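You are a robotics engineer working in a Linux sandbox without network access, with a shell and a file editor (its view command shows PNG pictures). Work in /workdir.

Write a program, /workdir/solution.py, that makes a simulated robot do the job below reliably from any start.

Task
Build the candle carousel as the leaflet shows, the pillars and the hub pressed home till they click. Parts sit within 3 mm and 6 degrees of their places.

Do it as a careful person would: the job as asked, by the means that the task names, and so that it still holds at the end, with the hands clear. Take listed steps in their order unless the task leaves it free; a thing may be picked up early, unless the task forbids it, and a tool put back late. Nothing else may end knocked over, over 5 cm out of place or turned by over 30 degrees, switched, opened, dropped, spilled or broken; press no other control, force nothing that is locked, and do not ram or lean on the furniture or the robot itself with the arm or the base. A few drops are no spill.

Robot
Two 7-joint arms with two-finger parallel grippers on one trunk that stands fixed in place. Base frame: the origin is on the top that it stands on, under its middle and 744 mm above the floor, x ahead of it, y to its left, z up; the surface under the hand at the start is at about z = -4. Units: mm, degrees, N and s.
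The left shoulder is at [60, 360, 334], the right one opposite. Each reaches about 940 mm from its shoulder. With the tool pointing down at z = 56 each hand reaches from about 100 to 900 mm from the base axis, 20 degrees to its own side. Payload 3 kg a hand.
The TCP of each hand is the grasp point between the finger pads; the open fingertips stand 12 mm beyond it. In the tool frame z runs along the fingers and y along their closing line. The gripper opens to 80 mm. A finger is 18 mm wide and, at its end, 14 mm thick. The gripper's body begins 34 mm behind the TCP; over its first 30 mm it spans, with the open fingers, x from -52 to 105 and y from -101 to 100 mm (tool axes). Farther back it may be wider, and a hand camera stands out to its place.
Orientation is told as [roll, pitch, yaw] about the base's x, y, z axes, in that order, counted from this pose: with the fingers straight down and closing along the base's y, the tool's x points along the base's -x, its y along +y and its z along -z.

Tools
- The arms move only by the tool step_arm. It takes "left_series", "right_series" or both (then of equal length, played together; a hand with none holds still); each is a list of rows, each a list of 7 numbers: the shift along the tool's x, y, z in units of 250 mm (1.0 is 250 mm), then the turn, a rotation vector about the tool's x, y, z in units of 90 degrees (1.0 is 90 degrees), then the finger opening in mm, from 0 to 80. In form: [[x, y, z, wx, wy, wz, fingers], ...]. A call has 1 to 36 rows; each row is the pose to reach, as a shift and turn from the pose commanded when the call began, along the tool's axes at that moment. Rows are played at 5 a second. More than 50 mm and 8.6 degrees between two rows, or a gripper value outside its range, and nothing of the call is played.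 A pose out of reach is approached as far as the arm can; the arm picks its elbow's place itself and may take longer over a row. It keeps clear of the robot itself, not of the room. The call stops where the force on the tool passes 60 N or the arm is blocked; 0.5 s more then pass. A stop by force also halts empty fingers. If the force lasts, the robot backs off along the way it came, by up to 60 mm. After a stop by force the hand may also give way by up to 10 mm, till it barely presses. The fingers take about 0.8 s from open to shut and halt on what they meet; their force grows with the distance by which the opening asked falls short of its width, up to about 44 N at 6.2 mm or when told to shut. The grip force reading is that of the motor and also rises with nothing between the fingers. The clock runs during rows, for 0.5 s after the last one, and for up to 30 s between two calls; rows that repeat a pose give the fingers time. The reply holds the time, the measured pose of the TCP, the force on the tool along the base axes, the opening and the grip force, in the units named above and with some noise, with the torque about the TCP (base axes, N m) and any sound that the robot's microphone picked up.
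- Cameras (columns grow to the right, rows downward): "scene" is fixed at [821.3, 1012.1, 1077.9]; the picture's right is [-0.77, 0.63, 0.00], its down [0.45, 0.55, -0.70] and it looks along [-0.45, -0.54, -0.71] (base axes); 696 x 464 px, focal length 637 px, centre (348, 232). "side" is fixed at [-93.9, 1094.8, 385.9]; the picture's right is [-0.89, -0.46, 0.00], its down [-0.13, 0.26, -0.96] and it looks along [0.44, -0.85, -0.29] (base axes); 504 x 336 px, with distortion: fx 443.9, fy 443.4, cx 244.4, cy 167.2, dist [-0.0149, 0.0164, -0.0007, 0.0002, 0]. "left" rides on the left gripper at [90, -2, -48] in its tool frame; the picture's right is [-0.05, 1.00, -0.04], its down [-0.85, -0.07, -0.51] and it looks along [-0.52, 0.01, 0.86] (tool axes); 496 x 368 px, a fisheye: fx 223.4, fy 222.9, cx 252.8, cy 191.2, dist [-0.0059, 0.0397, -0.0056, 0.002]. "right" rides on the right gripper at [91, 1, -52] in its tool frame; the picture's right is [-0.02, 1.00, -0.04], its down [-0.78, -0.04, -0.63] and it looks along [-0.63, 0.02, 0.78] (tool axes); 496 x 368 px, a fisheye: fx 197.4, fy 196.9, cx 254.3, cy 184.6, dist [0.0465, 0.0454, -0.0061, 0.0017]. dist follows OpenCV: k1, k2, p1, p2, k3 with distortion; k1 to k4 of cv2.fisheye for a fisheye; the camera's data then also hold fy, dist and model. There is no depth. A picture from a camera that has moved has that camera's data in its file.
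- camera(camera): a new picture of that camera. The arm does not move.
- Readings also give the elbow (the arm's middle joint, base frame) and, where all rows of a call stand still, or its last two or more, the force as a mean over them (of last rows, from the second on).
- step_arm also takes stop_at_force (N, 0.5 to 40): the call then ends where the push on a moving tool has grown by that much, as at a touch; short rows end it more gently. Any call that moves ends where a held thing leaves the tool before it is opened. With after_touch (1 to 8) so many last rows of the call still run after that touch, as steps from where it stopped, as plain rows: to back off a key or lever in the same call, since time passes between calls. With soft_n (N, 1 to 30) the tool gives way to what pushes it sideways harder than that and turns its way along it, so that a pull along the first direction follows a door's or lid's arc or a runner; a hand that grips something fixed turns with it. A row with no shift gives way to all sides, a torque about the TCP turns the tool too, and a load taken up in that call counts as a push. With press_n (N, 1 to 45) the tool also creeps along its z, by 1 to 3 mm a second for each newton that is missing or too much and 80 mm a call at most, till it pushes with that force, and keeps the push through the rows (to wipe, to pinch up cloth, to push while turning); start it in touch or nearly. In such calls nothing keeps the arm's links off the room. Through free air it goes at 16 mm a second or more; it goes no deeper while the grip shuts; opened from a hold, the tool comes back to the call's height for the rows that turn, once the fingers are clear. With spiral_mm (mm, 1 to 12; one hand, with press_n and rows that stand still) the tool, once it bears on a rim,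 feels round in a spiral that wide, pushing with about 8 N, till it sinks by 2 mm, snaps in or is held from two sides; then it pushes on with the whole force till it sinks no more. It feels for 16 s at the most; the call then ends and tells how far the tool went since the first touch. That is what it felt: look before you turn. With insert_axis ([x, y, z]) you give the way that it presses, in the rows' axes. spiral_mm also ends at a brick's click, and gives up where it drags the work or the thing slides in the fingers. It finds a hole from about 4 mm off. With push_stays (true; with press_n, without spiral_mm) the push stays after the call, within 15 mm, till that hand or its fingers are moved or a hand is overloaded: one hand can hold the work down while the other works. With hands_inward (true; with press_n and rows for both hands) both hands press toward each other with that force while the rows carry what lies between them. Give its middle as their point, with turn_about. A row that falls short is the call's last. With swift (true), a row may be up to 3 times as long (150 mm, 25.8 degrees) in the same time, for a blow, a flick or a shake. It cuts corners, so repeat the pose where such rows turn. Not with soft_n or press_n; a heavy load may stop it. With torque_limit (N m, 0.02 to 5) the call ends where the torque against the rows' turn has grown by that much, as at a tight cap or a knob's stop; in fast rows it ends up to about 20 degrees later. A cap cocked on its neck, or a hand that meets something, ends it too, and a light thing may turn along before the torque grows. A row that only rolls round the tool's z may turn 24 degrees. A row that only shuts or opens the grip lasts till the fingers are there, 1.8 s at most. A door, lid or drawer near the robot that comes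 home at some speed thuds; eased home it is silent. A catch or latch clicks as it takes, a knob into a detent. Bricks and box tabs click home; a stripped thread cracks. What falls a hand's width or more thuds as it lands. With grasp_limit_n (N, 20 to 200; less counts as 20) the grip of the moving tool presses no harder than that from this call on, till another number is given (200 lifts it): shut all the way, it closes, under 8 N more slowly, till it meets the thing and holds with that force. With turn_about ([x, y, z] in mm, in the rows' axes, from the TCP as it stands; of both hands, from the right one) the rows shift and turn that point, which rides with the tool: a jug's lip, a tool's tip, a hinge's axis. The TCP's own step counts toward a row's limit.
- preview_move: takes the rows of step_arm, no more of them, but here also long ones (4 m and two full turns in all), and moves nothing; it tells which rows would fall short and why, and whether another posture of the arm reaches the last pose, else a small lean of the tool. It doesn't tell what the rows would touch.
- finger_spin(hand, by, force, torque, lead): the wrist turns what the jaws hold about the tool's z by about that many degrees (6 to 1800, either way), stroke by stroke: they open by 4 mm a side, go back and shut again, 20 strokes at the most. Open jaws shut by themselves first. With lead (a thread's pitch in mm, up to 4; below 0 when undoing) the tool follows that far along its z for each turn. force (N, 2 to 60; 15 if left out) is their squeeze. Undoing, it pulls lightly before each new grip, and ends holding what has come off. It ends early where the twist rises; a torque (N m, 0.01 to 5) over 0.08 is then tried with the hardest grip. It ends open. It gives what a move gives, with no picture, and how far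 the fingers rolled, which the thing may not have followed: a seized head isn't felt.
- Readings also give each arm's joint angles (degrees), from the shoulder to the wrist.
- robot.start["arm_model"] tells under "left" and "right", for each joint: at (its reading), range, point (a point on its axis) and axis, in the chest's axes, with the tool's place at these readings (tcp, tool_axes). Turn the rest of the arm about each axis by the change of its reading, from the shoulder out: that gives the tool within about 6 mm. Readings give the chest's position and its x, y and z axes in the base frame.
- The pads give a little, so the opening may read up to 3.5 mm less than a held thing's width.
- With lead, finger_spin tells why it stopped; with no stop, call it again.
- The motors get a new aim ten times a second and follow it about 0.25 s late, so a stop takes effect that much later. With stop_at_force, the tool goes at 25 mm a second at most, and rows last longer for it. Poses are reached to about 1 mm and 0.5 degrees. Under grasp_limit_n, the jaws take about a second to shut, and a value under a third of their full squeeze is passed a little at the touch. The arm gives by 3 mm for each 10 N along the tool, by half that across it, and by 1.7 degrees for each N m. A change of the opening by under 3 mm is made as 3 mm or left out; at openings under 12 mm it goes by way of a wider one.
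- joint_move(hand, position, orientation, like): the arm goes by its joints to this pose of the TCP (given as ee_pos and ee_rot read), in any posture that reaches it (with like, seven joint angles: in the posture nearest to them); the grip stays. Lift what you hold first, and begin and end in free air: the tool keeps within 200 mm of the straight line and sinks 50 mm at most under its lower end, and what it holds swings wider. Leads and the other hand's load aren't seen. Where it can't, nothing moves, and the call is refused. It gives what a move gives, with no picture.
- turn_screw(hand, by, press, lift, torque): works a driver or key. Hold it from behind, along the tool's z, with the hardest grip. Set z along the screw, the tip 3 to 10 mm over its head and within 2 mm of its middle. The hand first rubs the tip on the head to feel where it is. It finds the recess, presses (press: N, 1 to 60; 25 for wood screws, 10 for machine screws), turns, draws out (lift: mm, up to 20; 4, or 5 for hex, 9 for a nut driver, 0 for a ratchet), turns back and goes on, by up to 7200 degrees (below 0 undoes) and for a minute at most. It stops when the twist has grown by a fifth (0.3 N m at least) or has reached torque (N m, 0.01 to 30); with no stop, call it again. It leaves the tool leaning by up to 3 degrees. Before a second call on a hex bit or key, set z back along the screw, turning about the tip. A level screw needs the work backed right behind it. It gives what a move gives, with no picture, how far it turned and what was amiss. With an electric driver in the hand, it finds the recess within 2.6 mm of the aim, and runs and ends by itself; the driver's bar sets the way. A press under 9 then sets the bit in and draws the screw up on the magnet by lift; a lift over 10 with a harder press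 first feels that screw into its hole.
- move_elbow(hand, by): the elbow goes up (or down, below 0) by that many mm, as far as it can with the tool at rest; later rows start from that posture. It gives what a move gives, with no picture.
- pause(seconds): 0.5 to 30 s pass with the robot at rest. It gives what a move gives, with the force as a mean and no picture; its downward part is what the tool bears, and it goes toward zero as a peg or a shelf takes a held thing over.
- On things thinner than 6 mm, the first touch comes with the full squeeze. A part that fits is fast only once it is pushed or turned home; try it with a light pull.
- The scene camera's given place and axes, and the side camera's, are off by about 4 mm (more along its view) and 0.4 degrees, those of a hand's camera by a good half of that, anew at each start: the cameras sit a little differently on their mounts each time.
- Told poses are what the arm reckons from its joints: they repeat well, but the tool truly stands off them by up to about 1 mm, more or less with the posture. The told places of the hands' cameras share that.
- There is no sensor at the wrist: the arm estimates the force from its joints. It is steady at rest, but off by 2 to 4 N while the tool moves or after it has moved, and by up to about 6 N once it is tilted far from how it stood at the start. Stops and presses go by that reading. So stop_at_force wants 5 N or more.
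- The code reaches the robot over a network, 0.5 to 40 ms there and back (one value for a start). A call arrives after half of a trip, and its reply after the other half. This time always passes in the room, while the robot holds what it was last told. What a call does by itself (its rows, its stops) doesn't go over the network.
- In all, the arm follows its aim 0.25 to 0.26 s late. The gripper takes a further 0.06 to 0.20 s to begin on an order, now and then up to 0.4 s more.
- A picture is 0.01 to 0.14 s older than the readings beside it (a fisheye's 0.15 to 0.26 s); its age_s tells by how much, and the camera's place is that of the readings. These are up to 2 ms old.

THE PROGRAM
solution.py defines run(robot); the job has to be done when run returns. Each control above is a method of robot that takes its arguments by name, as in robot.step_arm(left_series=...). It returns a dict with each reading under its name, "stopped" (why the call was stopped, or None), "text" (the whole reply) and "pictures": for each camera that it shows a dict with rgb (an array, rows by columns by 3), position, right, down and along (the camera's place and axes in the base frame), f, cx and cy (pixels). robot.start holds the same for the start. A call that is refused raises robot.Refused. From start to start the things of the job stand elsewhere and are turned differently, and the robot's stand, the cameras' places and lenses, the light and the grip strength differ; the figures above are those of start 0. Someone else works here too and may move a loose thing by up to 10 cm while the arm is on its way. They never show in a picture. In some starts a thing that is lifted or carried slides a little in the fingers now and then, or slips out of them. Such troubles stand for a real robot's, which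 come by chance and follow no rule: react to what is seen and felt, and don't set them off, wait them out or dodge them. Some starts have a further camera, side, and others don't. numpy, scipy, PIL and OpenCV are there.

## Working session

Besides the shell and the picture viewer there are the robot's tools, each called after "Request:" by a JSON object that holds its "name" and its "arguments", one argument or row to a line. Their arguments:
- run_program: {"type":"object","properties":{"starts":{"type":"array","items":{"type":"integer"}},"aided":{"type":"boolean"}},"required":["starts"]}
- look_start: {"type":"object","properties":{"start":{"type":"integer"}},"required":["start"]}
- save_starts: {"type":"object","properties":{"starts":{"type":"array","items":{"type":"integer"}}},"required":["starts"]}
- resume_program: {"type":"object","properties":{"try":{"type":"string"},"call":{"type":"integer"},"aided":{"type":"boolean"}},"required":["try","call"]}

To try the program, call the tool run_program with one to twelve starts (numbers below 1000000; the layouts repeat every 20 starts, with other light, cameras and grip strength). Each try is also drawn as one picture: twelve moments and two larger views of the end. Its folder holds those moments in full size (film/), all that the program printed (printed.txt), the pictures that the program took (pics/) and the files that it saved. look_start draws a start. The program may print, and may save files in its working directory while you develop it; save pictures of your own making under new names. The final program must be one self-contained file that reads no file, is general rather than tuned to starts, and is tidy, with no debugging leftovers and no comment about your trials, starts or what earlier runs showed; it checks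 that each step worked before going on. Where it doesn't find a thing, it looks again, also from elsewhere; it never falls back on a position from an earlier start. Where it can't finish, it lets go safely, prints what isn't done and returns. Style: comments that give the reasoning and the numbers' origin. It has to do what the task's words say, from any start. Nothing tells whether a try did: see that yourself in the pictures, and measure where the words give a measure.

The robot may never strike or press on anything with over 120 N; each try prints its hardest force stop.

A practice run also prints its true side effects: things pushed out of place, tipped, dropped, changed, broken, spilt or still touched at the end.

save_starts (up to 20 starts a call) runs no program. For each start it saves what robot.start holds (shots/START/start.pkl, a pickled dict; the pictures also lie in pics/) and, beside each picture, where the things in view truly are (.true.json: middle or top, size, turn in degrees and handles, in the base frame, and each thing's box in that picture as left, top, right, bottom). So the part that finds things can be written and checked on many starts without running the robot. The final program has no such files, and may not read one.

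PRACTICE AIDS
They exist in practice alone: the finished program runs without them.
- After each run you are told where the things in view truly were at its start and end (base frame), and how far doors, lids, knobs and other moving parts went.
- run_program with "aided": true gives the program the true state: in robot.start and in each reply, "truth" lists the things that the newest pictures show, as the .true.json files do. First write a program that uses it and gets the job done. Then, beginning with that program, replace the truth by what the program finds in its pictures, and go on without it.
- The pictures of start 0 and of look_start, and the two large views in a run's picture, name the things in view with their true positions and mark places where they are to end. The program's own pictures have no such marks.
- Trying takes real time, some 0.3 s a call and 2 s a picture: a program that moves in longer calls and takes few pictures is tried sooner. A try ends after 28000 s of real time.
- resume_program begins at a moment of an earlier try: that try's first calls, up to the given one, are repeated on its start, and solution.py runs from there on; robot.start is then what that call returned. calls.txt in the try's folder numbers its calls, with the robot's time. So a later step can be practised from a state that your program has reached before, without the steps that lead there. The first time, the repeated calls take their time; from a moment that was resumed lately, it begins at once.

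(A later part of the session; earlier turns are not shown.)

View /workdir/v/a.png

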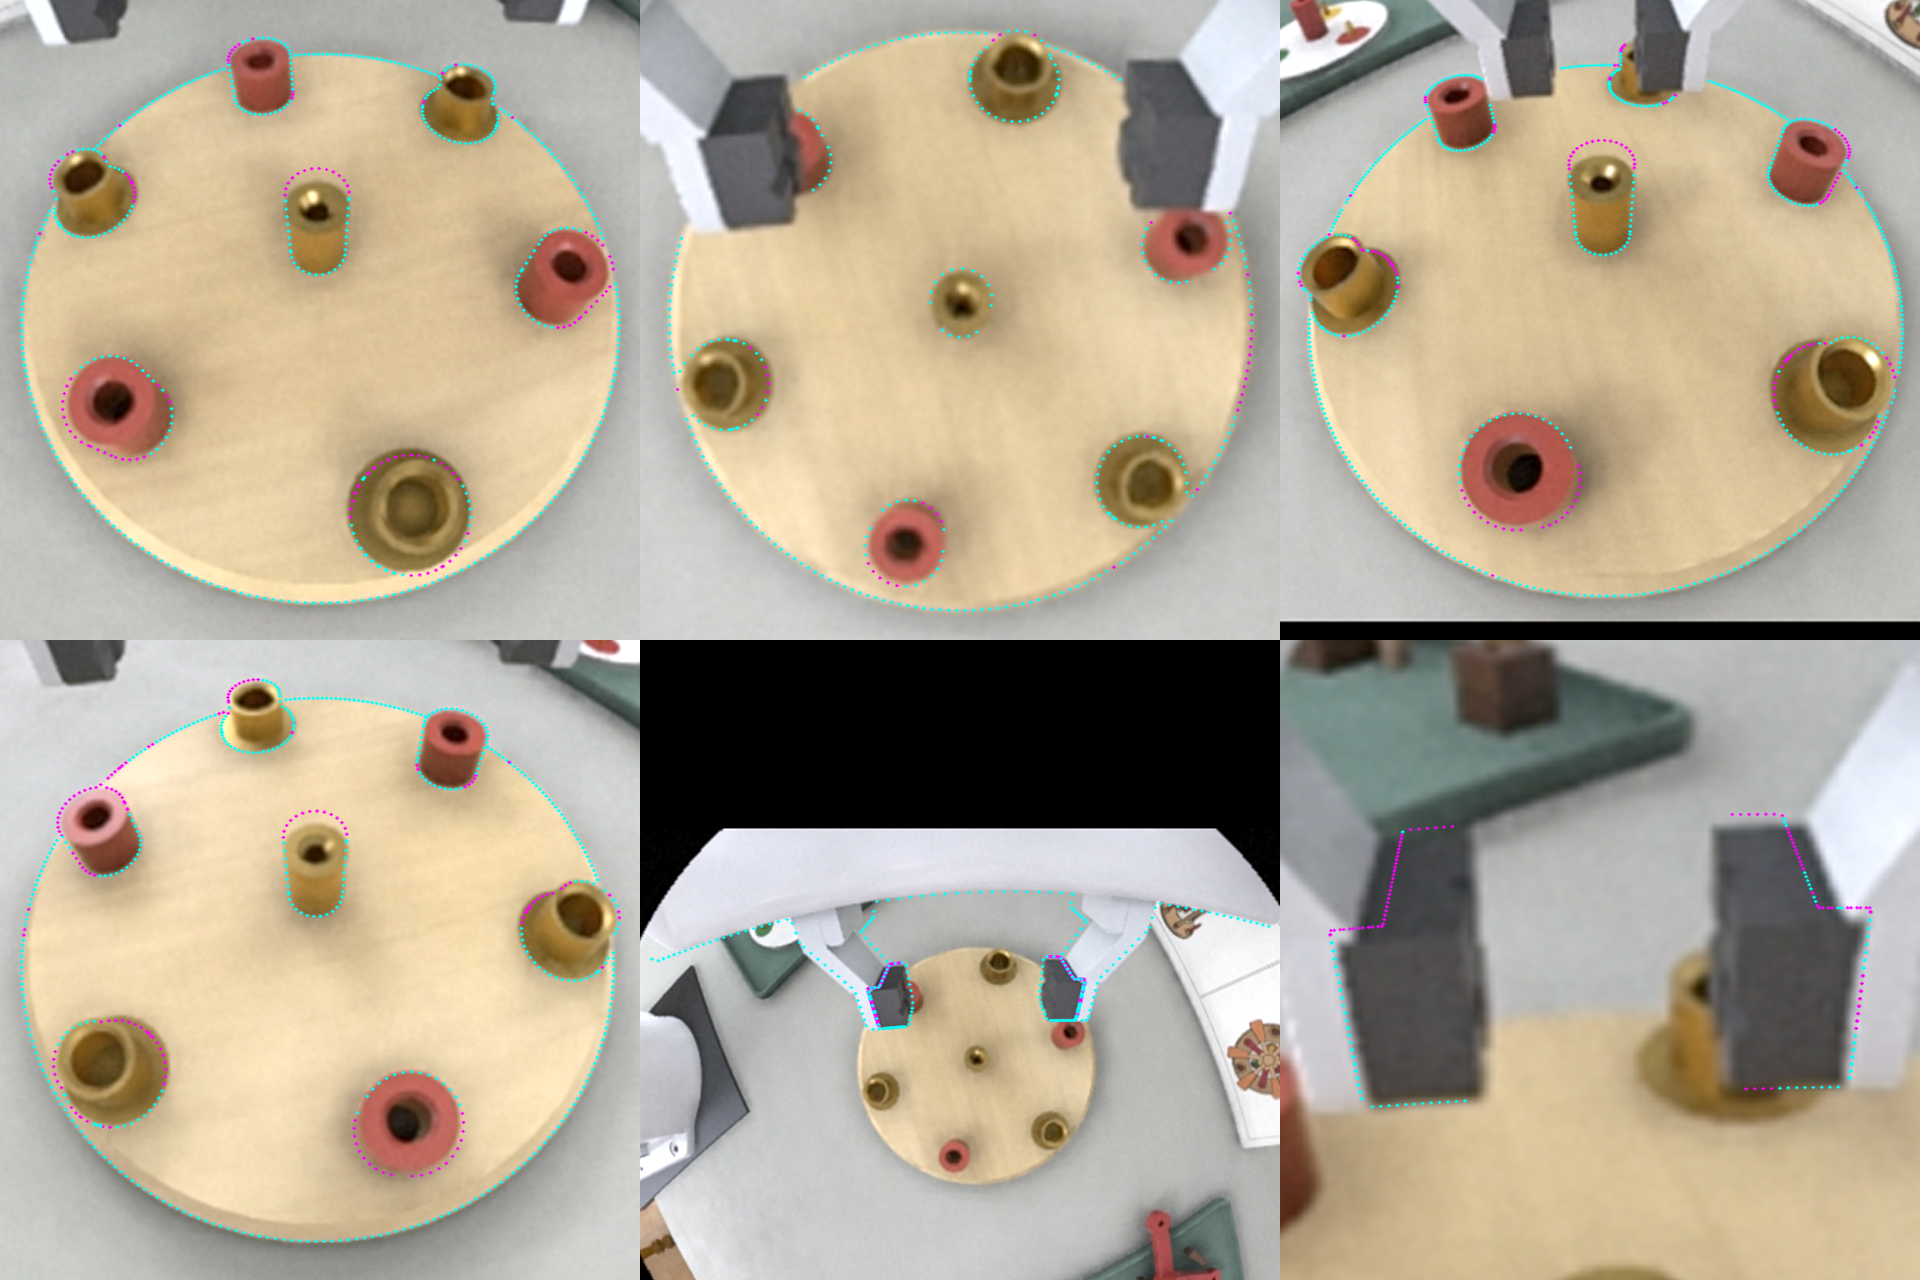

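```bash
cd /workdir && ls -la . src dev && cat src/a_head.py src/b_geom.py src/c_kin.py
```

```text
.:
total 52
drwxr-xr-x  9 agent agent 4096 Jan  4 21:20 .
drwxr-xr-x 22 root  root  4096 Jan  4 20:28 ..
drwxr-xr-x  2 agent agent 4096 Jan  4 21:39 dev
drwxr-xr-x  2 agent agent 4096 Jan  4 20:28 pics
drwxr-xr-x 18 agent agent 4096 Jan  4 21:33 runs
drwxr-xr-x 22 agent agent 4096 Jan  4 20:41 shots
-rw-r--r--  1 agent agent 8974 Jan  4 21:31 solution.py
drwxr-xr-x  2 agent agent 4096 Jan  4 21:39 src
drwxr-xr-x  3 agent agent 4096 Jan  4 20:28 start0
drwxr-xr-x  2 agent agent 4096 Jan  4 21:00 v

dev:
total 56
drwxr-xr-x 2 agent agent 4096 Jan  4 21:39 .
drwxr-xr-x 9 agent agent 4096 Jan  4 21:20 ..
-rw-r--r-- 1 agent agent 1432 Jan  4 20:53 cam.py
-rw-r--r-- 1 agent agent 2531 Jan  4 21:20 e1.py
-rw-r--r-- 1 agent agent 1368 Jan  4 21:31 e2.py
-rw-r--r-- 1 agent agent 1791 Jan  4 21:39 lab.py
-rw-r--r-- 1 agent agent  602 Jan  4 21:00 sheet.py
-rw-r--r-- 1 agent agent 1799 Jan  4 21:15 t1.py
-rw-r--r-- 1 agent agent  401 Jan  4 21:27 t2.py
-rw-r--r-- 1 agent agent 1106 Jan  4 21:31 t3.py
-rw-r--r-- 1 agent agent  311 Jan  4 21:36 t4.py
-rw-r--r-- 1 agent agent 1126 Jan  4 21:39 t5.py
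-rw-r--r-- 1 agent agent 1920 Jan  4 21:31 x_arm.py
-rw-r--r-- 1 agent agent 1623 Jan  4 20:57 x_lib.py

src:
total 48
drwxr-xr-x 2 agent agent  4096 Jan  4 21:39 .
drwxr-xr-x 9 agent agent  4096 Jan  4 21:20 ..
-rw-r--r-- 1 agent agent   225 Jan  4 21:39 a_head.py
-rw-r--r-- 1 agent agent  2294 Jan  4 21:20 b_geom.py
-rw-r--r-- 1 agent agent  3204 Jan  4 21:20 c_kin.py
-rw-r--r-- 1 agent agent  6929 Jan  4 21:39 d_solid.py
-rw-r--r-- 1 agent agent  1853 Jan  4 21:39 e_parts.py
-rw-r--r-- 1 agent agent 14086 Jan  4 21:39 f_vision.py
"""Builds the candle carousel of the leaflet with two arms and their hand cameras."""
import cv2
import numpy as np
from scipy import ndimage
from scipy.spatial import ConvexHull
from scipy.spatial.transform import Rotation


# ---------------------------------------------------------------------------
# Poses: 4 x 4 matrices, lengths in mm, angles in degrees
# ---------------------------------------------------------------------------
UP = np.array([0.0, 0.0, 1.0])
FINGERS_DOWN = np.diag([-1.0, 1.0, -1.0])  # the tool's axes at roll = pitch = yaw = 0


class Failed(Exception):
    """A step did not work; the text says what was seen or felt."""


def vec(*values):
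    return np.array(values, float)


def norm(v):
    return np.linalg.norm(v, axis=-1)


def unit(v):
    return v / np.maximum(norm(v), 1e-9)[..., None]


def wrap(angle, period=360.0):
    return (angle + period / 2) % period - period / 2


def polar(radius, angle, z=0.0):
    return vec(radius * np.cos(np.radians(angle)), radius * np.sin(np.radians(angle)), z)


def bearing(v):
    return np.degrees(np.arctan2(v[1], v[0]))


def angle_between(a, b):
    return np.degrees(np.arccos(np.clip(unit(a) @ unit(b), -1, 1)))


def turn(rotvec):
    return cv2.Rodrigues(np.radians(np.asarray(rotvec, float)))[0]


def turn_of(matrix):
    return Rotation.from_matrix(matrix).as_rotvec(degrees=True)


def turn_onto(a, b):
    """The smallest rotation that takes direction a to direction b."""
    return turn(unit(np.cross(a, b)) * angle_between(a, b))


def pose(position=(0, 0, 0), axes=None):
    T = np.eye(4)
    T[:3, 3] = position
    if axes is not None:
        T[:3, :3] = axes
    return T


def upright(position, yaw=0.0):
    return pose(position, turn(UP * yaw))


def inverse(T):
    return pose(-T[:3, :3].T @ T[:3, 3], T[:3, :3].T)


def apply(T, points):
    return np.asarray(points, float) @ T[:3, :3].T + T[:3, 3]


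def shifted(T, by):
    return pose(T[:3, 3] + by, T[:3, :3])


def between(A, B, share):
    """The pose that share of the straight way from A to B."""
    rotvec = turn_of(A[:3, :3].T @ B[:3, :3])
    return pose(A[:3, 3] + share * (B[:3, 3] - A[:3, 3]), A[:3, :3] @ turn(share * rotvec))


def lean_of(T):
    return angle_between(T[:3, 2], UP)


def tool_axes(yaw, tilt=0.0):
    """Fingers down, tilted about their closing line (above 0 the camera rises), then yawed.

    At yaw 0 the camera is on the robot's side of the fingers.
    """
    return turn(UP * yaw) @ turn((0, tilt, 0)) @ FINGERS_DOWN


class Chain:
    """An arm's kinematics, from robot.start["arm_model"]; it serves to choose postures."""

    def __init__(self, model, chest):
        self.zero = np.array(model["at"], float)
        self.low, self.high = np.array(model["range"], float).T
        self.points = apply(chest, model["point"])
        self.axes = unit(np.array(model["axis"], float) @ chest[:3, :3].T)
        tool = Rotation.from_matrix(np.array(model["tool_axes"], float).T).as_matrix()
        self.tool = chest @ pose(model["tcp"], tool)
        self.shoulder = self.points[0]

    def forward(self, joints):
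        """The tool's pose, and a point on each joint's axis with that axis."""
        R, t = np.eye(3), np.zeros(3)
        points, axes = np.empty((7, 3)), np.empty((7, 3))
        for i, change in enumerate(joints - self.zero):
            points[i], axes[i] = R @ self.points[i] + t, R @ self.axes[i]
            R = R @ turn(self.axes[i] * change)
            t = points[i] - R @ self.points[i]
        return pose(t, R) @ self.tool, points, axes

    def margin(self, joints):
        return min((joints - self.low).min(), (self.high - joints).min())

    def solve(self, goal, seed):
        """Joints near seed that reach goal, or None.

        The spare freedom keeps the elbow up (third joint near 0) and the joints off their limits.
        """
        joints = np.array(seed, float)
        for step in range(60):
            T, points, axes = self.forward(joints)
            # 300 mm of shift count like one radian of turn.
            miss = np.r_[(goal[:3, 3] - T[:3, 3]) / 300, cv2.Rodrigues(goal[:3, :3] @ T[:3, :3].T)[0].ravel()]
            if step > 14 and norm(miss) < 0.002:
                return joints
            J = np.vstack([np.cross(axes, T[:3, 3] - points).T / 300, axes.T])
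            back = J.T @ np.linalg.inv(J @ J.T + 0.002 * np.eye(6))
            change = np.degrees(back @ miss)
            if step < 14:
                wish = 0.5 * (np.maximum(self.low + 20 - joints, 0) - np.maximum(joints + 20 - self.high, 0))
                wish[2] -= 0.4 * joints[2]
                change += wish - back @ (J @ wish)
            change *= min(1.0, 25 / max(np.abs(change).max(), 1e-9))
            joints = np.clip(joints + change, self.low + 1, self.high - 1)
        return None

    def postures(self, goal):
        """The distinct elbow-up postures that reach goal, the least twisted forearm first."""
        found = []
        heading = bearing(goal[:3, 3] - 200 * goal[:3, 2] - self.shoulder) * self.axes[0, 2]
        for twist in (0, 100, -100):
            seed = vec(heading, 0, 0, 130, twist, 60, -45)
            # The last joint only rolls the tool, so its seed follows from the roll that is missing.
            T, _, axes = self.forward(seed)
            x_axis = turn_onto(goal[:3, 2], T[:3, 2]) @ goal[:3, 0]
            seed[6] += np.degrees(np.arctan2(np.cross(T[:3, 0], x_axis) @ axes[6], T[:3, 0] @ x_axis))
            joints = self.solve(goal, seed)
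            if joints is not None and all(np.abs(joints - other).max() > 30 for other in found):
                found.append(joints)
        return sorted(found, key=lambda joints: abs(joints[4]))
```

```bash
cd /workdir && cat src/d_solid.py src/e_parts.py
```

```text
# ---------------------------------------------------------------------------
# Shapes: the same solids give outlines to the cameras and clearances to the planner
# ---------------------------------------------------------------------------
# Paints as ln(red / green) and ln(blue / green) in a balanced picture, then the spread of both.
# These ratios hardly change with shading or exposure.
PAINTS = {
    "red": (0.95, -0.05, 0.28, 0.35),
    "wood": (0.20, -0.42, 0.13, 0.17),
    "brass": (0.25, -0.90, 0.17, 0.35),
    "yellow": (0.22, -1.20, 0.17, 0.35),
    "orange": (0.45, -0.68, 0.13, 0.22),
    "green": (-0.50, -0.48, 0.25, 0.17),
    "print": (0.25, -0.40, 0.25, 0.25),
    "tray": (-0.38, -0.08, 0.16, 0.11),
    "brown": (0.38, -0.18, 0.15, 0.15),
    "steel": (0.0, 0.02, 0.17, 0.17),
    "white": (0.0, 0.0, 0.12, 0.14),
    "dark": (0.0, 0.0, 2.0, 2.0),
}
PAINT = {name: index for index, name in enumerate(PAINTS)}
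PAINT_TABLE = np.array(list(PAINTS.values()))


def turned(paint, profile, at=(0, 0)):
    """Cone frustums about an upright axis, from (radius, height) pairs that rise."""
    return [("cone", (at[0], at[1], r0, z0, r1, z1, PAINT[paint]))
            for (r0, z0), (r1, z1) in zip(profile, profile[1:]) if z1 > z0]


def rod(paint, radius, z0, z1, at=(0, 0)):
    return turned(paint, [(radius, z0), (radius, z1)], at)


def hull(paint, corners):
    return [("hull", (np.array(corners, float), PAINT[paint]))]


def box(paint, xs, ys, zs, frame=np.eye(4)):
    return hull(paint, apply(frame, [(x, y, z) for x in xs for y in ys for z in zs]))


def spread(a, b, spacing):
    """Points between a and b, the ends left out, and the line's direction at each."""
    count = max(1, int(round(norm(b - a) / spacing)))
    return a + np.outer((np.arange(count) + 0.5) / count, b - a), np.tile(unit(b - a), (count, 1))


class Shape:
    """A union of painted frustums and convex hulls."""

    def __init__(self, solids, scale=1.0):
        self.cones = np.array([data for kind, data in solids if kind == "cone"], float).reshape(-1, 7)
        self.cones[:, :6] *= scale
        self.hulls, self.edges = [], []
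        for corners, paint in (data for kind, data in solids if kind == "hull"):
            mesh = ConvexHull(corners * scale)
            self.hulls.append((np.unique(mesh.equations.round(5), axis=0), paint))
            for face, others in enumerate(mesh.neighbors):
                for k, other in enumerate(others):
                    if face < other and mesh.equations[face, :3] @ mesh.equations[other, :3] < 0.999:
                        self.edges.append(mesh.points[np.delete(mesh.simplices[face], k)])
        self.rims = np.unique(np.vstack([self.cones[:, :4], self.cones[:, [0, 1, 4, 5]]]), axis=0)
        self.skin = self._skin()
        self.middle = (self.skin.min(0) + self.skin.max(0)) / 2
        self.radius = norm(self.skin - self.middle).max() + 3

    @staticmethod
    def _ring(x, y, radius, z, spacing):
        count = 2 * max(3, int(np.pi * radius / spacing))
        angle = np.arange(count) * 2 * np.pi / count
        c, s = np.cos(angle), np.sin(angle)
        return np.c_[x + radius * c, y + radius * s, z + 0 * c], np.c_[-s, c, 0 * c]

    def _skin(self):
        """Points about 6 mm apart on the edges and the round walls."""
        points = [np.vstack([a, b, spread(a, b, 6)[0]]) for a, b in self.edges]
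        for x, y, r0, z0, r1, z1, _ in self.cones:
            for share in np.linspace(0, 1, 2 + int((z1 - z0) / 6)):
                points.append(self._ring(x, y, r0 + share * (r1 - r0), z0 + share * (z1 - z0), 6)[0])
        points = np.vstack(points)
        return points[np.unique(np.round(points / 2.5), axis=0, return_index=True)[1]]

    def creases(self, eye, spacing):
        """Points and tangents of all lines that may be an outline as seen from eye."""
        lines = [spread(a, b, spacing) for a, b in self.edges]
        lines += [self._ring(*rim, spacing) for rim in self.rims]
        for x, y, r0, z0, r1, z1, _ in self.cones:
            away = eye - vec(x, y, 0)
            cosine = (r0 + (r1 - r0) * (eye[2] - z0) / (z1 - z0)) / max(norm(away[:2]), 1e-6)
            if abs(cosine) < 1 and z1 - z0 > 1:
                for side in (-1, 1):
                    angle = bearing(away) + side * np.degrees(np.arccos(cosine))
                    a, b = vec(x, y, 0) + polar(r0, angle, z0), vec(x, y, 0) + polar(r1, angle, z1)
                    shortening = norm(np.cross(unit(b - a), unit(a - eye)))
                    lines.append(spread(a, b, spacing / max(shortening, 0.1)))
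        return np.vstack([line[0] for line in lines]), np.vstack([line[1] for line in lines])

    def cast(self, eye, rays):
        """How far each ray from eye goes till it meets the shape (inf if never), and the paint there."""
        depths, paints = [], []
        with np.errstate(all="ignore"):
            if len(self.cones):
                x, y, r0, z0, r1, z1, paint = self.cones.T[:, :, None]
                slope = (r1 - r0) / (z1 - z0)
                ox, oy, radius = eye[0] - x, eye[1] - y, r0 + slope * (eye[2] - z0)
                dx, dy, dz = rays.T
                a = dx * dx + dy * dy - (slope * dz) ** 2
                b = ox * dx + oy * dy - radius * slope * dz
                c = ox * ox + oy * oy - radius * radius
                ends = (z0 - eye[2]) / dz, (z1 - eye[2]) / dz
                enter, leave = np.maximum(np.minimum(*ends), 0), np.maximum(*ends)
                depth = np.where(((a * enter + 2 * b) * enter + c <= 0) & (leave > 0), enter, np.inf)
                for sign in (-1, 1):
                    wall = (-b + sign * np.sqrt(b * b - a * c)) / a
                    depth = np.where((wall > enter) & (wall < leave) & (wall < depth), wall, depth)
                depths += list(depth)
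                paints += list(paint[:, 0])
            for planes, paint in self.hulls:
                facing = planes[:, :3] @ rays.T
                reach = -(planes[:, :3] @ eye + planes[:, 3])[:, None] / facing
                enter = np.where(facing < 0, reach, 0).max(0)
                leave = np.where(facing >= 0, reach, np.inf).min(0)
                depths.append(np.where(enter < leave, enter, np.inf))
                paints.append(paint)
        depths = np.array(depths)
        return depths.min(0), np.array(paints, int)[depths.argmin(0)]

    def distance(self, points):
        """A lower bound of the points' distances from the shape; below 0 inside."""
        best = np.full(len(points), np.inf)
        for planes, _ in self.hulls:
            best = np.minimum(best, (planes[:, :3] @ points.T + planes[:, 3:]).max(0))
        for x, y, r0, z0, r1, z1, _ in self.cones:
            radial = np.hypot(points[:, 0] - x, points[:, 1] - y) - max(r0, r1)
            best = np.minimum(best, np.maximum(radial, np.maximum(z0 - points[:, 2], points[:, 2] - z1)))
        return best


# The parts, measured in close pictures of a set whose base is 186 mm wide. Each has its origin
# in the middle of its foot. One factor, found from the base, scales them all.
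PILLAR_RING, CANDLE_RING, PEG_RING, VANE_RING = 70.0, 76.0, 31.0, 20.0


def base_solids(d=None):
    d = d or dict(h=14, rt=90, hb=11, pr=70, cr=76, sr=11, sh=32, br=8, bh=43, cu=9.5, ch=30, dr=14, dh=1.5)
    solids = turned("wood", [(93, 7), (93, d['hb']), (d['rt'], d['h'])])
    solids += rod("brass", d['br'], d['h'], d['bh'])
    for k in range(3):
        solids += rod("red", d['sr'], d['h'], d['sh'], polar(d['pr'], 90 + 120 * k))
        solids += rod("brass", d['dr'], d['h'], d['h'] + d['dh'], polar(d['cr'], 30 + 120 * k))
        solids += rod("brass", d['cu'], d['h'], d['ch'], polar(d['cr'], 30 + 120 * k))
    return solids


PAD = dict(t=10.0, x=8.7, z0=-6.0, z1=12.0, c=2.0)


def finger_shape(opening):
    """The fingers and the gripper's body as its camera sees them."""
    solids = hull("white", [(sx * x, sy * 103, z) for sx in (-1, 1) for sy in (-1, 1)
                            for x, z in ((16, -34), (21, -45), (22, -100))])
    p = PAD
    for side in (-1, 1):
        def section(x, ys, z):
            return [(sx * x, side * (opening / 2 + y), z) for sx in (-1, 1) for y in ys]
        solids += hull("dark", section(p['x'], (0, p['t']), p['z0']) + section(p['x'], (0, p['t']), p['z1'] - p['c']) + section(p['x'] - p['c'], (0, p['t']), p['z1']))
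        solids += hull("white", section(p['x'], (p['t'], 14.5), p['z0']) + section(p['x'], (p['t'], 14.5), p['z1'] - p['c']) + section(p['x'] - p['c'], (p['t'], 14.5), p['z1']))
        solids += hull("white", section(p['x'], (6, 14.5), p['z0']) + section(10.5, (18, 26), -25))
        solids += hull("white", section(10.5, (8, 26), -24) + section(10.5, (8, 26), -36))
    return Shape(solids)
```

```bash
cd /workdir && cat src/f_vision.py; cat dev/lab.py dev/t5.py
```

```text
# ---------------------------------------------------------------------------
# Seeing: a shape's outline is laid over the pictures and moved onto the edges there
# ---------------------------------------------------------------------------
def tints(rgb):
    """ln(red / green), ln(blue / green) and ln(brightness); the 8 counts calm the grain in the dark."""
    logs = np.log(np.maximum(rgb, 0) + 8)
    return np.stack([logs[..., 0] - logs[..., 1], logs[..., 2] - logs[..., 1],
                     (logs[..., 0] + logs[..., 1]) / 2], -1)


def likeness(tint, paint):
    """From 0 to 1: how well a tint agrees with a paint."""
    a, b, spread_a, spread_b = np.moveaxis(PAINT_TABLE[paint], -1, 0)
    misfit = ((tint[..., 0] - a) / spread_a) ** 2 + ((tint[..., 1] - b) / spread_b) ** 2
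    return 1 / (1 + (misfit / 2.5) ** 3)


def edge_likeness(inner, outer, paint):
    """From 0 to 1: how much it looks as if this paint ended between two tints."""
    step = inner - outer
    contrast = np.sqrt(step[..., 0] ** 2 + step[..., 1] ** 2 + 0.3 * step[..., 2] ** 2)
    contrast = np.where(paint == PAINT["dark"], -0.5 * step[..., 2], contrast)
    contrast = np.where(paint == PAINT["steel"], 2 * contrast, contrast)
    contrast = np.where((paint == PAINT["white"]) & (step[..., 2] < -0.2), 0, contrast)
    return likeness(inner, paint) * np.clip((contrast - 0.04) / 0.25, 0, 1)


def white_balance(rgb):
    """Gains that turn the commonest near-grey, which is the table's, into grey."""
    tint = tints(rgb[::3, ::3].reshape(-1, 3).astype(float))
    tint = tint[(tint[:, 2] > np.log(50)) & (tint[:, 2] < np.log(240)), :2]
    grey = np.zeros(2)
    for window in (0.3, 0.2, 0.15, 0.1, 0.07, 0.07):
        grey = np.median(tint[norm(tint - grey) < window], axis=0)
    return np.exp(-vec(grey[0], 0, grey[1]))


def camera_pose(picture):
    axes = np.array([picture["right"], picture["down"], picture["along"]], float).T
    return pose(picture["position"], Rotation.from_matrix(axes).as_matrix())


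class Camera:
    """A hand's camera: where it is told to sit on the tool, and where it is found to sit."""

    def __init__(self, picture, tool):
        self.told = inverse(tool) @ camera_pose(picture)
        self.mount = self.told.copy()
        self.gains = np.ones(3)
        self.focal = vec(picture["f"], picture["fy"])
        self.centre = vec(picture["cx"], picture["cy"])
        self.dist = np.array(picture["dist"], float)

    def pixels(self, points):
        """OpenCV's fisheye model, for points in the camera's frame."""
        off_axis = np.hypot(points[..., 0], points[..., 1]) + 1e-9
        angle = np.arctan2(off_axis, points[..., 2])
        bent = angle * np.polyval([*self.dist[::-1], 1], angle * angle)
        return self.centre + self.focal * points[..., :2] * (bent / off_axis)[..., None]


class View:
    """One picture of a hand's camera, with the hand as it stood."""

    def __init__(self, camera, picture, opening):
        self.camera = camera
        self.tool = camera_pose(picture) @ inverse(camera.told)
        self.rgb = (picture["rgb"] * camera.gains).astype(np.float32)
        self.tint = tints(cv2.GaussianBlur(self.rgb, (0, 0), 0.6)).astype(np.float32)
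        self.hand = finger_shape(opening)
        self.load = []  # (shape, pose) of what the hand held

    @property
    def frame(self):
        return self.tool @ self.camera.mount

    @property
    def eye(self):
        return self.frame[:3, 3]

    def pixels(self, points):
        return self.camera.pixels(apply(inverse(self.frame), points))

    def shows(self, pixels):
        """Whether pixels lie in the picture and in the lens's circle, which is about as wide."""
        height, width = self.rgb.shape[:2]
        return ((pixels > 4).all(-1) & (pixels < (width - 5, height - 5)).all(-1)
                & (norm(pixels - self.camera.centre) < 0.475 * width))

    @staticmethod
    def sample(image, pixels):
        grid = pixels.reshape(len(pixels), -1, 2).astype(np.float32)
        values = cv2.remap(image, grid, None, cv2.INTER_LINEAR, borderMode=cv2.BORDER_REPLICATE)
        return values.reshape(*pixels.shape[:-1], 3)

    def cast(self, shape, T, points):
        """Depth and paint at which the rays toward these points meet a shape."""
        eye = apply(inverse(T), self.eye)
        rays = unit(points.reshape(-1, 3) - self.eye) @ T[:3, :3]
        depth, paint = np.full(len(rays), np.inf), np.full(len(rays), -1)
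        near = norm(np.cross(rays, shape.middle - eye)) < shape.radius
        if near.any():
            depth[near], paint[near] = shape.cast(eye, rays[near])
        paint[np.isinf(depth)] = -1
        return depth.reshape(points.shape[:-1]), paint.reshape(points.shape[:-1])


class Outline:
    """The points of a shape at which a view should show one of its paints ending."""

    def __init__(self, view, shape, T, others=(), spacing=2.5):
        self.view = view
        eye = apply(inverse(T), view.eye)
        focal = view.camera.focal[0]
        local, tangent = shape.creases(eye, spacing * max(norm(eye - shape.middle), 60) / focal)
        points, tangent = apply(T, local), tangent @ T[:3, :3]
        distance = norm(points - view.eye)
        # One pixel across the line; rays at these many pixels tell the paints on its two sides.
        across = unit(np.cross(tangent, points - view.eye)) * (distance / focal)[:, None]
        probes = points + vec(-1.5, -0.1, 0.1, 1.5)[:, None, None] * across
        depth, paint = view.cast(shape, T, probes)
        on_line = np.abs(depth[1:3] - distance) < 4
        # Of two paints, the nearer or the more telling one counts as the inside.
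        flip = on_line[1] & (~on_line[0] | np.isin(paint[1], (PAINT["wood"], PAINT["white"])))
        keep = on_line.any(0) & (depth[1:3].min(0) > distance - 4) & (paint[1] != paint[2])
        keep &= (paint[0] == paint[1]) & (paint[2] == paint[3])
        self.whole = max(keep.sum(), 1)
        keep &= view.shows(view.pixels(points))
        probes = points[keep] + vec(-3, 3)[:, None, None] * across[keep]
        free = np.ones(keep.sum(), bool)
        for other, place in [(view.hand, view.tool), *view.load, *others]:
            if other is not shape or norm(place[:3, 3] - T[:3, 3]) > 12:
                free &= view.cast(other, place, probes)[0].min(0, initial=np.inf) > distance[keep] - 3
        keep[keep] = free
        self.points = local[keep]
        self.outward = (np.where(flip[:, None], -across, across) @ T[:3, :3])[keep]
        self.paint = np.where(flip, paint[2], paint[1])[keep]

    def scores(self, poses, reach=1.5, count=90):
        """For each pose, the summed likeness of the outline's points, and how many were used."""
        chosen = np.unique(np.linspace(0, len(self.points) - 1, min(count, len(self.points))).astype(int))
        if not len(chosen):
            return np.zeros(len(poses)), 0
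        sides = self.points[chosen] + vec(-reach, reach)[:, None, None] * self.outward[chosen]
        seen = inverse(self.view.frame) @ poses
        points = np.einsum("pij,snj->psni", seen[:, :3, :3], sides) + seen[:, None, None, :3, 3]
        tint = View.sample(self.view.tint, self.view.camera.pixels(points))
        return edge_likeness(tint[:, 0], tint[:, 1], self.paint[chosen]).sum(1), len(chosen)

    def find_edges(self, T, reach):
        """Looks up to reach pixels across the outline at pose T for the edge that belongs to it."""
        pixels = self.view.pixels(apply(T, self.points))
        self.normal = unit(self.view.pixels(apply(T, self.points + self.outward)) - pixels)
        along = self.normal[:, ::-1] * (1, -1)
        steps = np.arange(-reach - 2, reach + 2.1, 0.5)
        grid = pixels[:, None] + steps[:, None] * self.normal[:, None]
        rgb = sum(View.sample(self.view.rgb, grid + k * along[:, None]) for k in (-1, 0, 1)) / 3
        tint = tints(rgb)
        change = ndimage.gaussian_filter1d(rgb, 1.3, axis=1, order=1)
        # Shadows and shading change all channels alike, so a change of hue counts more.
        slope = norm(change - 0.5 * change.mean(-1, keepdims=True))
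        before, here, after = slope[:, 3:-5], slope[:, 4:-4], slope[:, 5:-3]
        like = edge_likeness(tint[:, 1:-7], tint[:, 8:], self.paint[:, None])
        merit = like * np.sqrt(here) * (here >= before) * (here > after)
        merit *= 1 - 0.4 * (steps[4:-4] / reach) ** 2
        best = np.arange(len(merit)), merit.argmax(1)
        bend = np.minimum(before[best] - 2 * here[best] + after[best], -1e-6)
        offset = steps[4:-4][best[1]] + 0.25 * np.clip((before[best] - after[best]) / bend, -1, 1)
        self.edges = pixels + offset[:, None] * self.normal
        self.trust = like[best] * (merit[best] > 0)

    def misses(self, T):
        return ((self.view.pixels(apply(T, self.points)) - self.edges) * self.normal).sum(1)


def least_misses(misses, trust, start, reach):
    """Robust Gauss-Newton. The unknowns are scaled so that 1 is what each is expected to be off by."""
    x = np.array(start, float)
    for width in (reach, reach / 2, reach / 3, reach / 4):
        now = misses(x)
        J = np.array([(misses(x + 0.01 * step) - now) / 0.01 for step in np.eye(len(x))]).T
        weight = trust / (1 + (now / max(width, 0.6)) ** 2) ** 2
        x -= np.linalg.solve(J.T @ (weight[:, None] * J) + np.eye(len(x)), J.T @ (weight * now) + x)
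    return x


def nudged(T, change, about):
    """T shifted by change[:3] and turned by change[3:], both in the frame about."""
    return about @ pose(change[:3], turn(change[3:])) @ inverse(about) @ T


class Sighting:
    """A pose fitted to some views. agreement: the share of the visible outline that lies on edges."""

    def __init__(self, shape, views, guess, doubt, others=(), about=None, start=None,
                 reaches=(4, 2.5, 2), in_hand=False):
        """doubt: by how many mm and degrees guess may be off, along the axes of the frame about."""
        about = pose(guess[:3, 3]) if about is None else about
        doubt = np.maximum(np.array(doubt, float), 1e-4)
        x = np.zeros(6)
        if start is not None:
            lead = inverse(about) @ start @ inverse(guess) @ about
            x = np.r_[lead[:3, 3], turn_of(lead[:3, :3])] / doubt

        def place(x, view):
            T = nudged(guess, x * doubt, about)
            return view.tool @ T if in_hand else T

        def misses(x):
            return np.concatenate([line.misses(place(x, line.view)) for line in lines])

        self.pose, self.agreement, self.count, self.visible = guess, 0.0, 0, 0.0
        for reach in reaches:
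            lines = [Outline(view, shape, place(x, view), others) for view in views]
            self.visible = max(len(line.points) / line.whole for line in lines)
            lines = [line for line in lines if len(line.points)]
            if not lines:
                return
            for line in lines:
                line.find_edges(place(x, line.view), reach)
            trust = np.concatenate([line.trust for line in lines])
            x = least_misses(misses, trust, x, reach)
        self.pose, self.lines, self.count = nudged(guess, x * doubt, about), lines, len(trust)
        self.agreement = (np.minimum(trust / 0.3, 1) * (np.abs(misses(x)) < 1.2)).sum() / (len(trust) + 5)


def calibrate(camera, views, shape, guess, size_doubt, others=()):
    """Corrects the camera's mount from views of the base, which stands level, and of the fingers.

    The fingers fix the camera's place on the tool, the base its axes; the views' distances
    from each other give the base's size. Returns the base's pose and that size factor.
    """
    # The mount is said to be off by a good 2 mm and 0.2 degrees; half a pixel adds 0.15 degrees.
    doubt = vec(4, 4, 4, 0.35, 0.35, 0.35, 20, 20, 20, 10, size_doubt)

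    def settle(x):
        change = x * doubt
        camera.mount = camera.told @ pose(change[:3], turn(change[3:6]))
        T = pose(guess[:3, 3] + change[6:9], turn(UP * change[9]) @ guess[:3, :3])
        return T, 1 + change[10]

    def misses(x):
        T, size = settle(x)
        grown = T @ np.diag([size, size, size, 1])
        return np.concatenate([line.misses(grown) for line in lines]
                              + [line.misses(line.view.tool) for line in pads])

    lead = inverse(camera.told) @ camera.mount
    x = np.r_[lead[:3, 3], turn_of(lead[:3, :3]), np.zeros(5)] / doubt
    for reach in (6, 4, 2.5, 2):
        T, size = settle(x)
        lines = [line for line in (Outline(view, shape, T, others) for view in views) if len(line.points)]
        pads = [pad_outline(view) for view in views]
        for line in lines:
            line.find_edges(T @ np.diag([size, size, size, 1]), reach)
        for line in pads:
            line.find_edges(line.view.tool, min(reach, 3))
        x = least_misses(misses, np.concatenate([line.trust for line in lines + pads]), x, reach)
    return settle(x)


def pad_outline(view):
    """The outline of the black pads, without their grooved inner faces."""
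    line = Outline(view, view.hand, view.tool, spacing=1.5)
    dark = line.paint == PAINT["dark"]
    keep = dark & (np.abs(line.points[:, 1]) > np.abs(line.points[dark, 1]).min() + 1.5)
    line.points, line.outward, line.paint = line.points[keep], line.outward[keep], line.paint[keep]
    return line


def grid(*ranges):
    return np.stack(np.meshgrid(*ranges, indexing="ij"), -1).reshape(-1, len(ranges)).astype(float)


def moved_copies(T, shifts):
    poses = np.tile(T, (len(shifts), 1, 1))
    poses[:, :3, 3] += shifts
    return poses


def find_pads(camera, views):
    """A first correction of the camera's place on the tool: the shift that puts the pads right."""
    for span, reach in ((9.0, 3.0), (1.8, 1.5)):
        shifts = grid(*[np.linspace(-span, span, 13)] * 3)
        score = sum(pad_outline(view).scores(view.tool @ moved_copies(np.eye(4), shifts), reach)[0]
                    for view in views)
        camera.mount = shifted(camera.mount, -shifts[score > 0.98 * score.max()].mean(0))

import pickle,glob,sys,time
src=''.join(open(f).read() for f in sorted(glob.glob('/workdir/src/*.py')))
open('/tmp/lab_src.py','w').write(src)
exec(compile(src,'/tmp/lab_src.py','exec'))
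np.set_printoptions(suppress=True,precision=2,linewidth=200)
def loadrun(path,gains=True):
    log=pickle.load(open(path,'rb')); cams={}; V={}
    for tag,p,T,w in log:
        key=p['f'],p['cx']
        if key not in cams:
            cams[key]=Camera(p,T); cams[key].gains=white_balance(p['rgb'])
        V[tag]=View(cams[key],p,w); V[tag].truth=p.get('truth'); V[tag].raw=p['rgb']
    return V
def truth(v,n): return [t for t in v.truth if t['name']==n]
def tpose(t): return upright((*t['centre'][:2],t['foot_top_z'][0]),t['yaw'])
def overlay(v,items,size=480,pad=8,edges=True):
    "items: (line, T)"
    items=[(l,T) for l,T in items if len(l.points)]
    if not items: return np.zeros((size,size,3),np.uint8)
    P=np.vstack([v.pixels(apply(T,l.points)) for l,T in items]); c=(P.min(0)+P.max(0))/2; r=(P.max(0)-P.min(0)).max()/2+pad; k=size/2/r
    M=np.array([[-k,0,size/2+k*c[0]],[0,-k,size/2+k*c[1]]])
    im=cv2.warpAffine(v.rgb,M,(size,size),flags=cv2.INTER_CUBIC); im=(255*np.clip(im/np.percentile(im,99.5),0,1)**0.8).astype(np.uint8)[:,:,::-1].copy()
    for l,T in items:
        ok=(np.abs(l.misses(T))<1.2)&(l.trust>0.15) if hasattr(l,'edges') else np.ones(len(l.points),bool)
        for p,o in zip(v.pixels(apply(T,l.points)),ok):
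            q=M@np.r_[p,1]; cv2.circle(im,(int(q[0]*16),int(q[1]*16)),16,(255,255,0) if o else (255,0,255),-1,cv2.LINE_AA,4)
    return im
def save(ims,path,cols=4):
    ims=list(ims)
    while len(ims)%cols: ims.append(ims[0]*0)
    cv2.imwrite(path,np.vstack([np.hstack(ims[i:i+cols]) for i in range(0,len(ims),cols)]))
STARTS=[0,1,2,3,5,6,7,8,9,12,19]
from lab import *
ims=[]
for s in STARTS:
    V=loadrun(f'../runs/006_start{s}/log.pkl')
    for h in ('right','left'):
        if h=='left' and s in (2,5,6,9,19): continue
        vs=[V[f'{h}_cal{i}'] for i in range(4)]; cam=vs[0].camera; t=truth(vs[0],'carousel base')[0]; sc=t['size'][0]/186
        t0=time.time(); find_pads(cam,[V[h+'_survey']]); m0=cam.mount[:3,3]-cam.told[:3,3]
        sh=Shape(base_solids(),sc)
        T,size=calibrate(cam,vs,sh,tpose(t),0.05)
        print(s,h,m0,cam.mount[:3,3]-cam.told[:3,3],turn_of(cam.told[:3,:3].T@cam.mount[:3,:3]),T[:3,3]-tpose(t)[:3,3],round(bearing(T[:3,0])-t['yaw'],1),round(size,4),round(time.time()-t0,1), np.std([np.log(white_balance(v.raw)) for k,v in V.items() if h in k],0))
        if s in (0,) and h=='right':
            for v in vs:
                l=Outline(v,sh,T);G=T@np.diag([size]*3+[1]);l.find_edges(G,2); ims.append(overlay(v,[(l,G)],640))
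            for v in vs[1:3]:
                l=pad_outline(v);l.find_edges(v.tool,2); ims.append(overlay(v,[(l,v.tool),(Outline(v,v.hand,v.tool,spacing=6),v.tool)][:1+(v is vs[1])],640))
save(ims,'../v/a.png',3)
```

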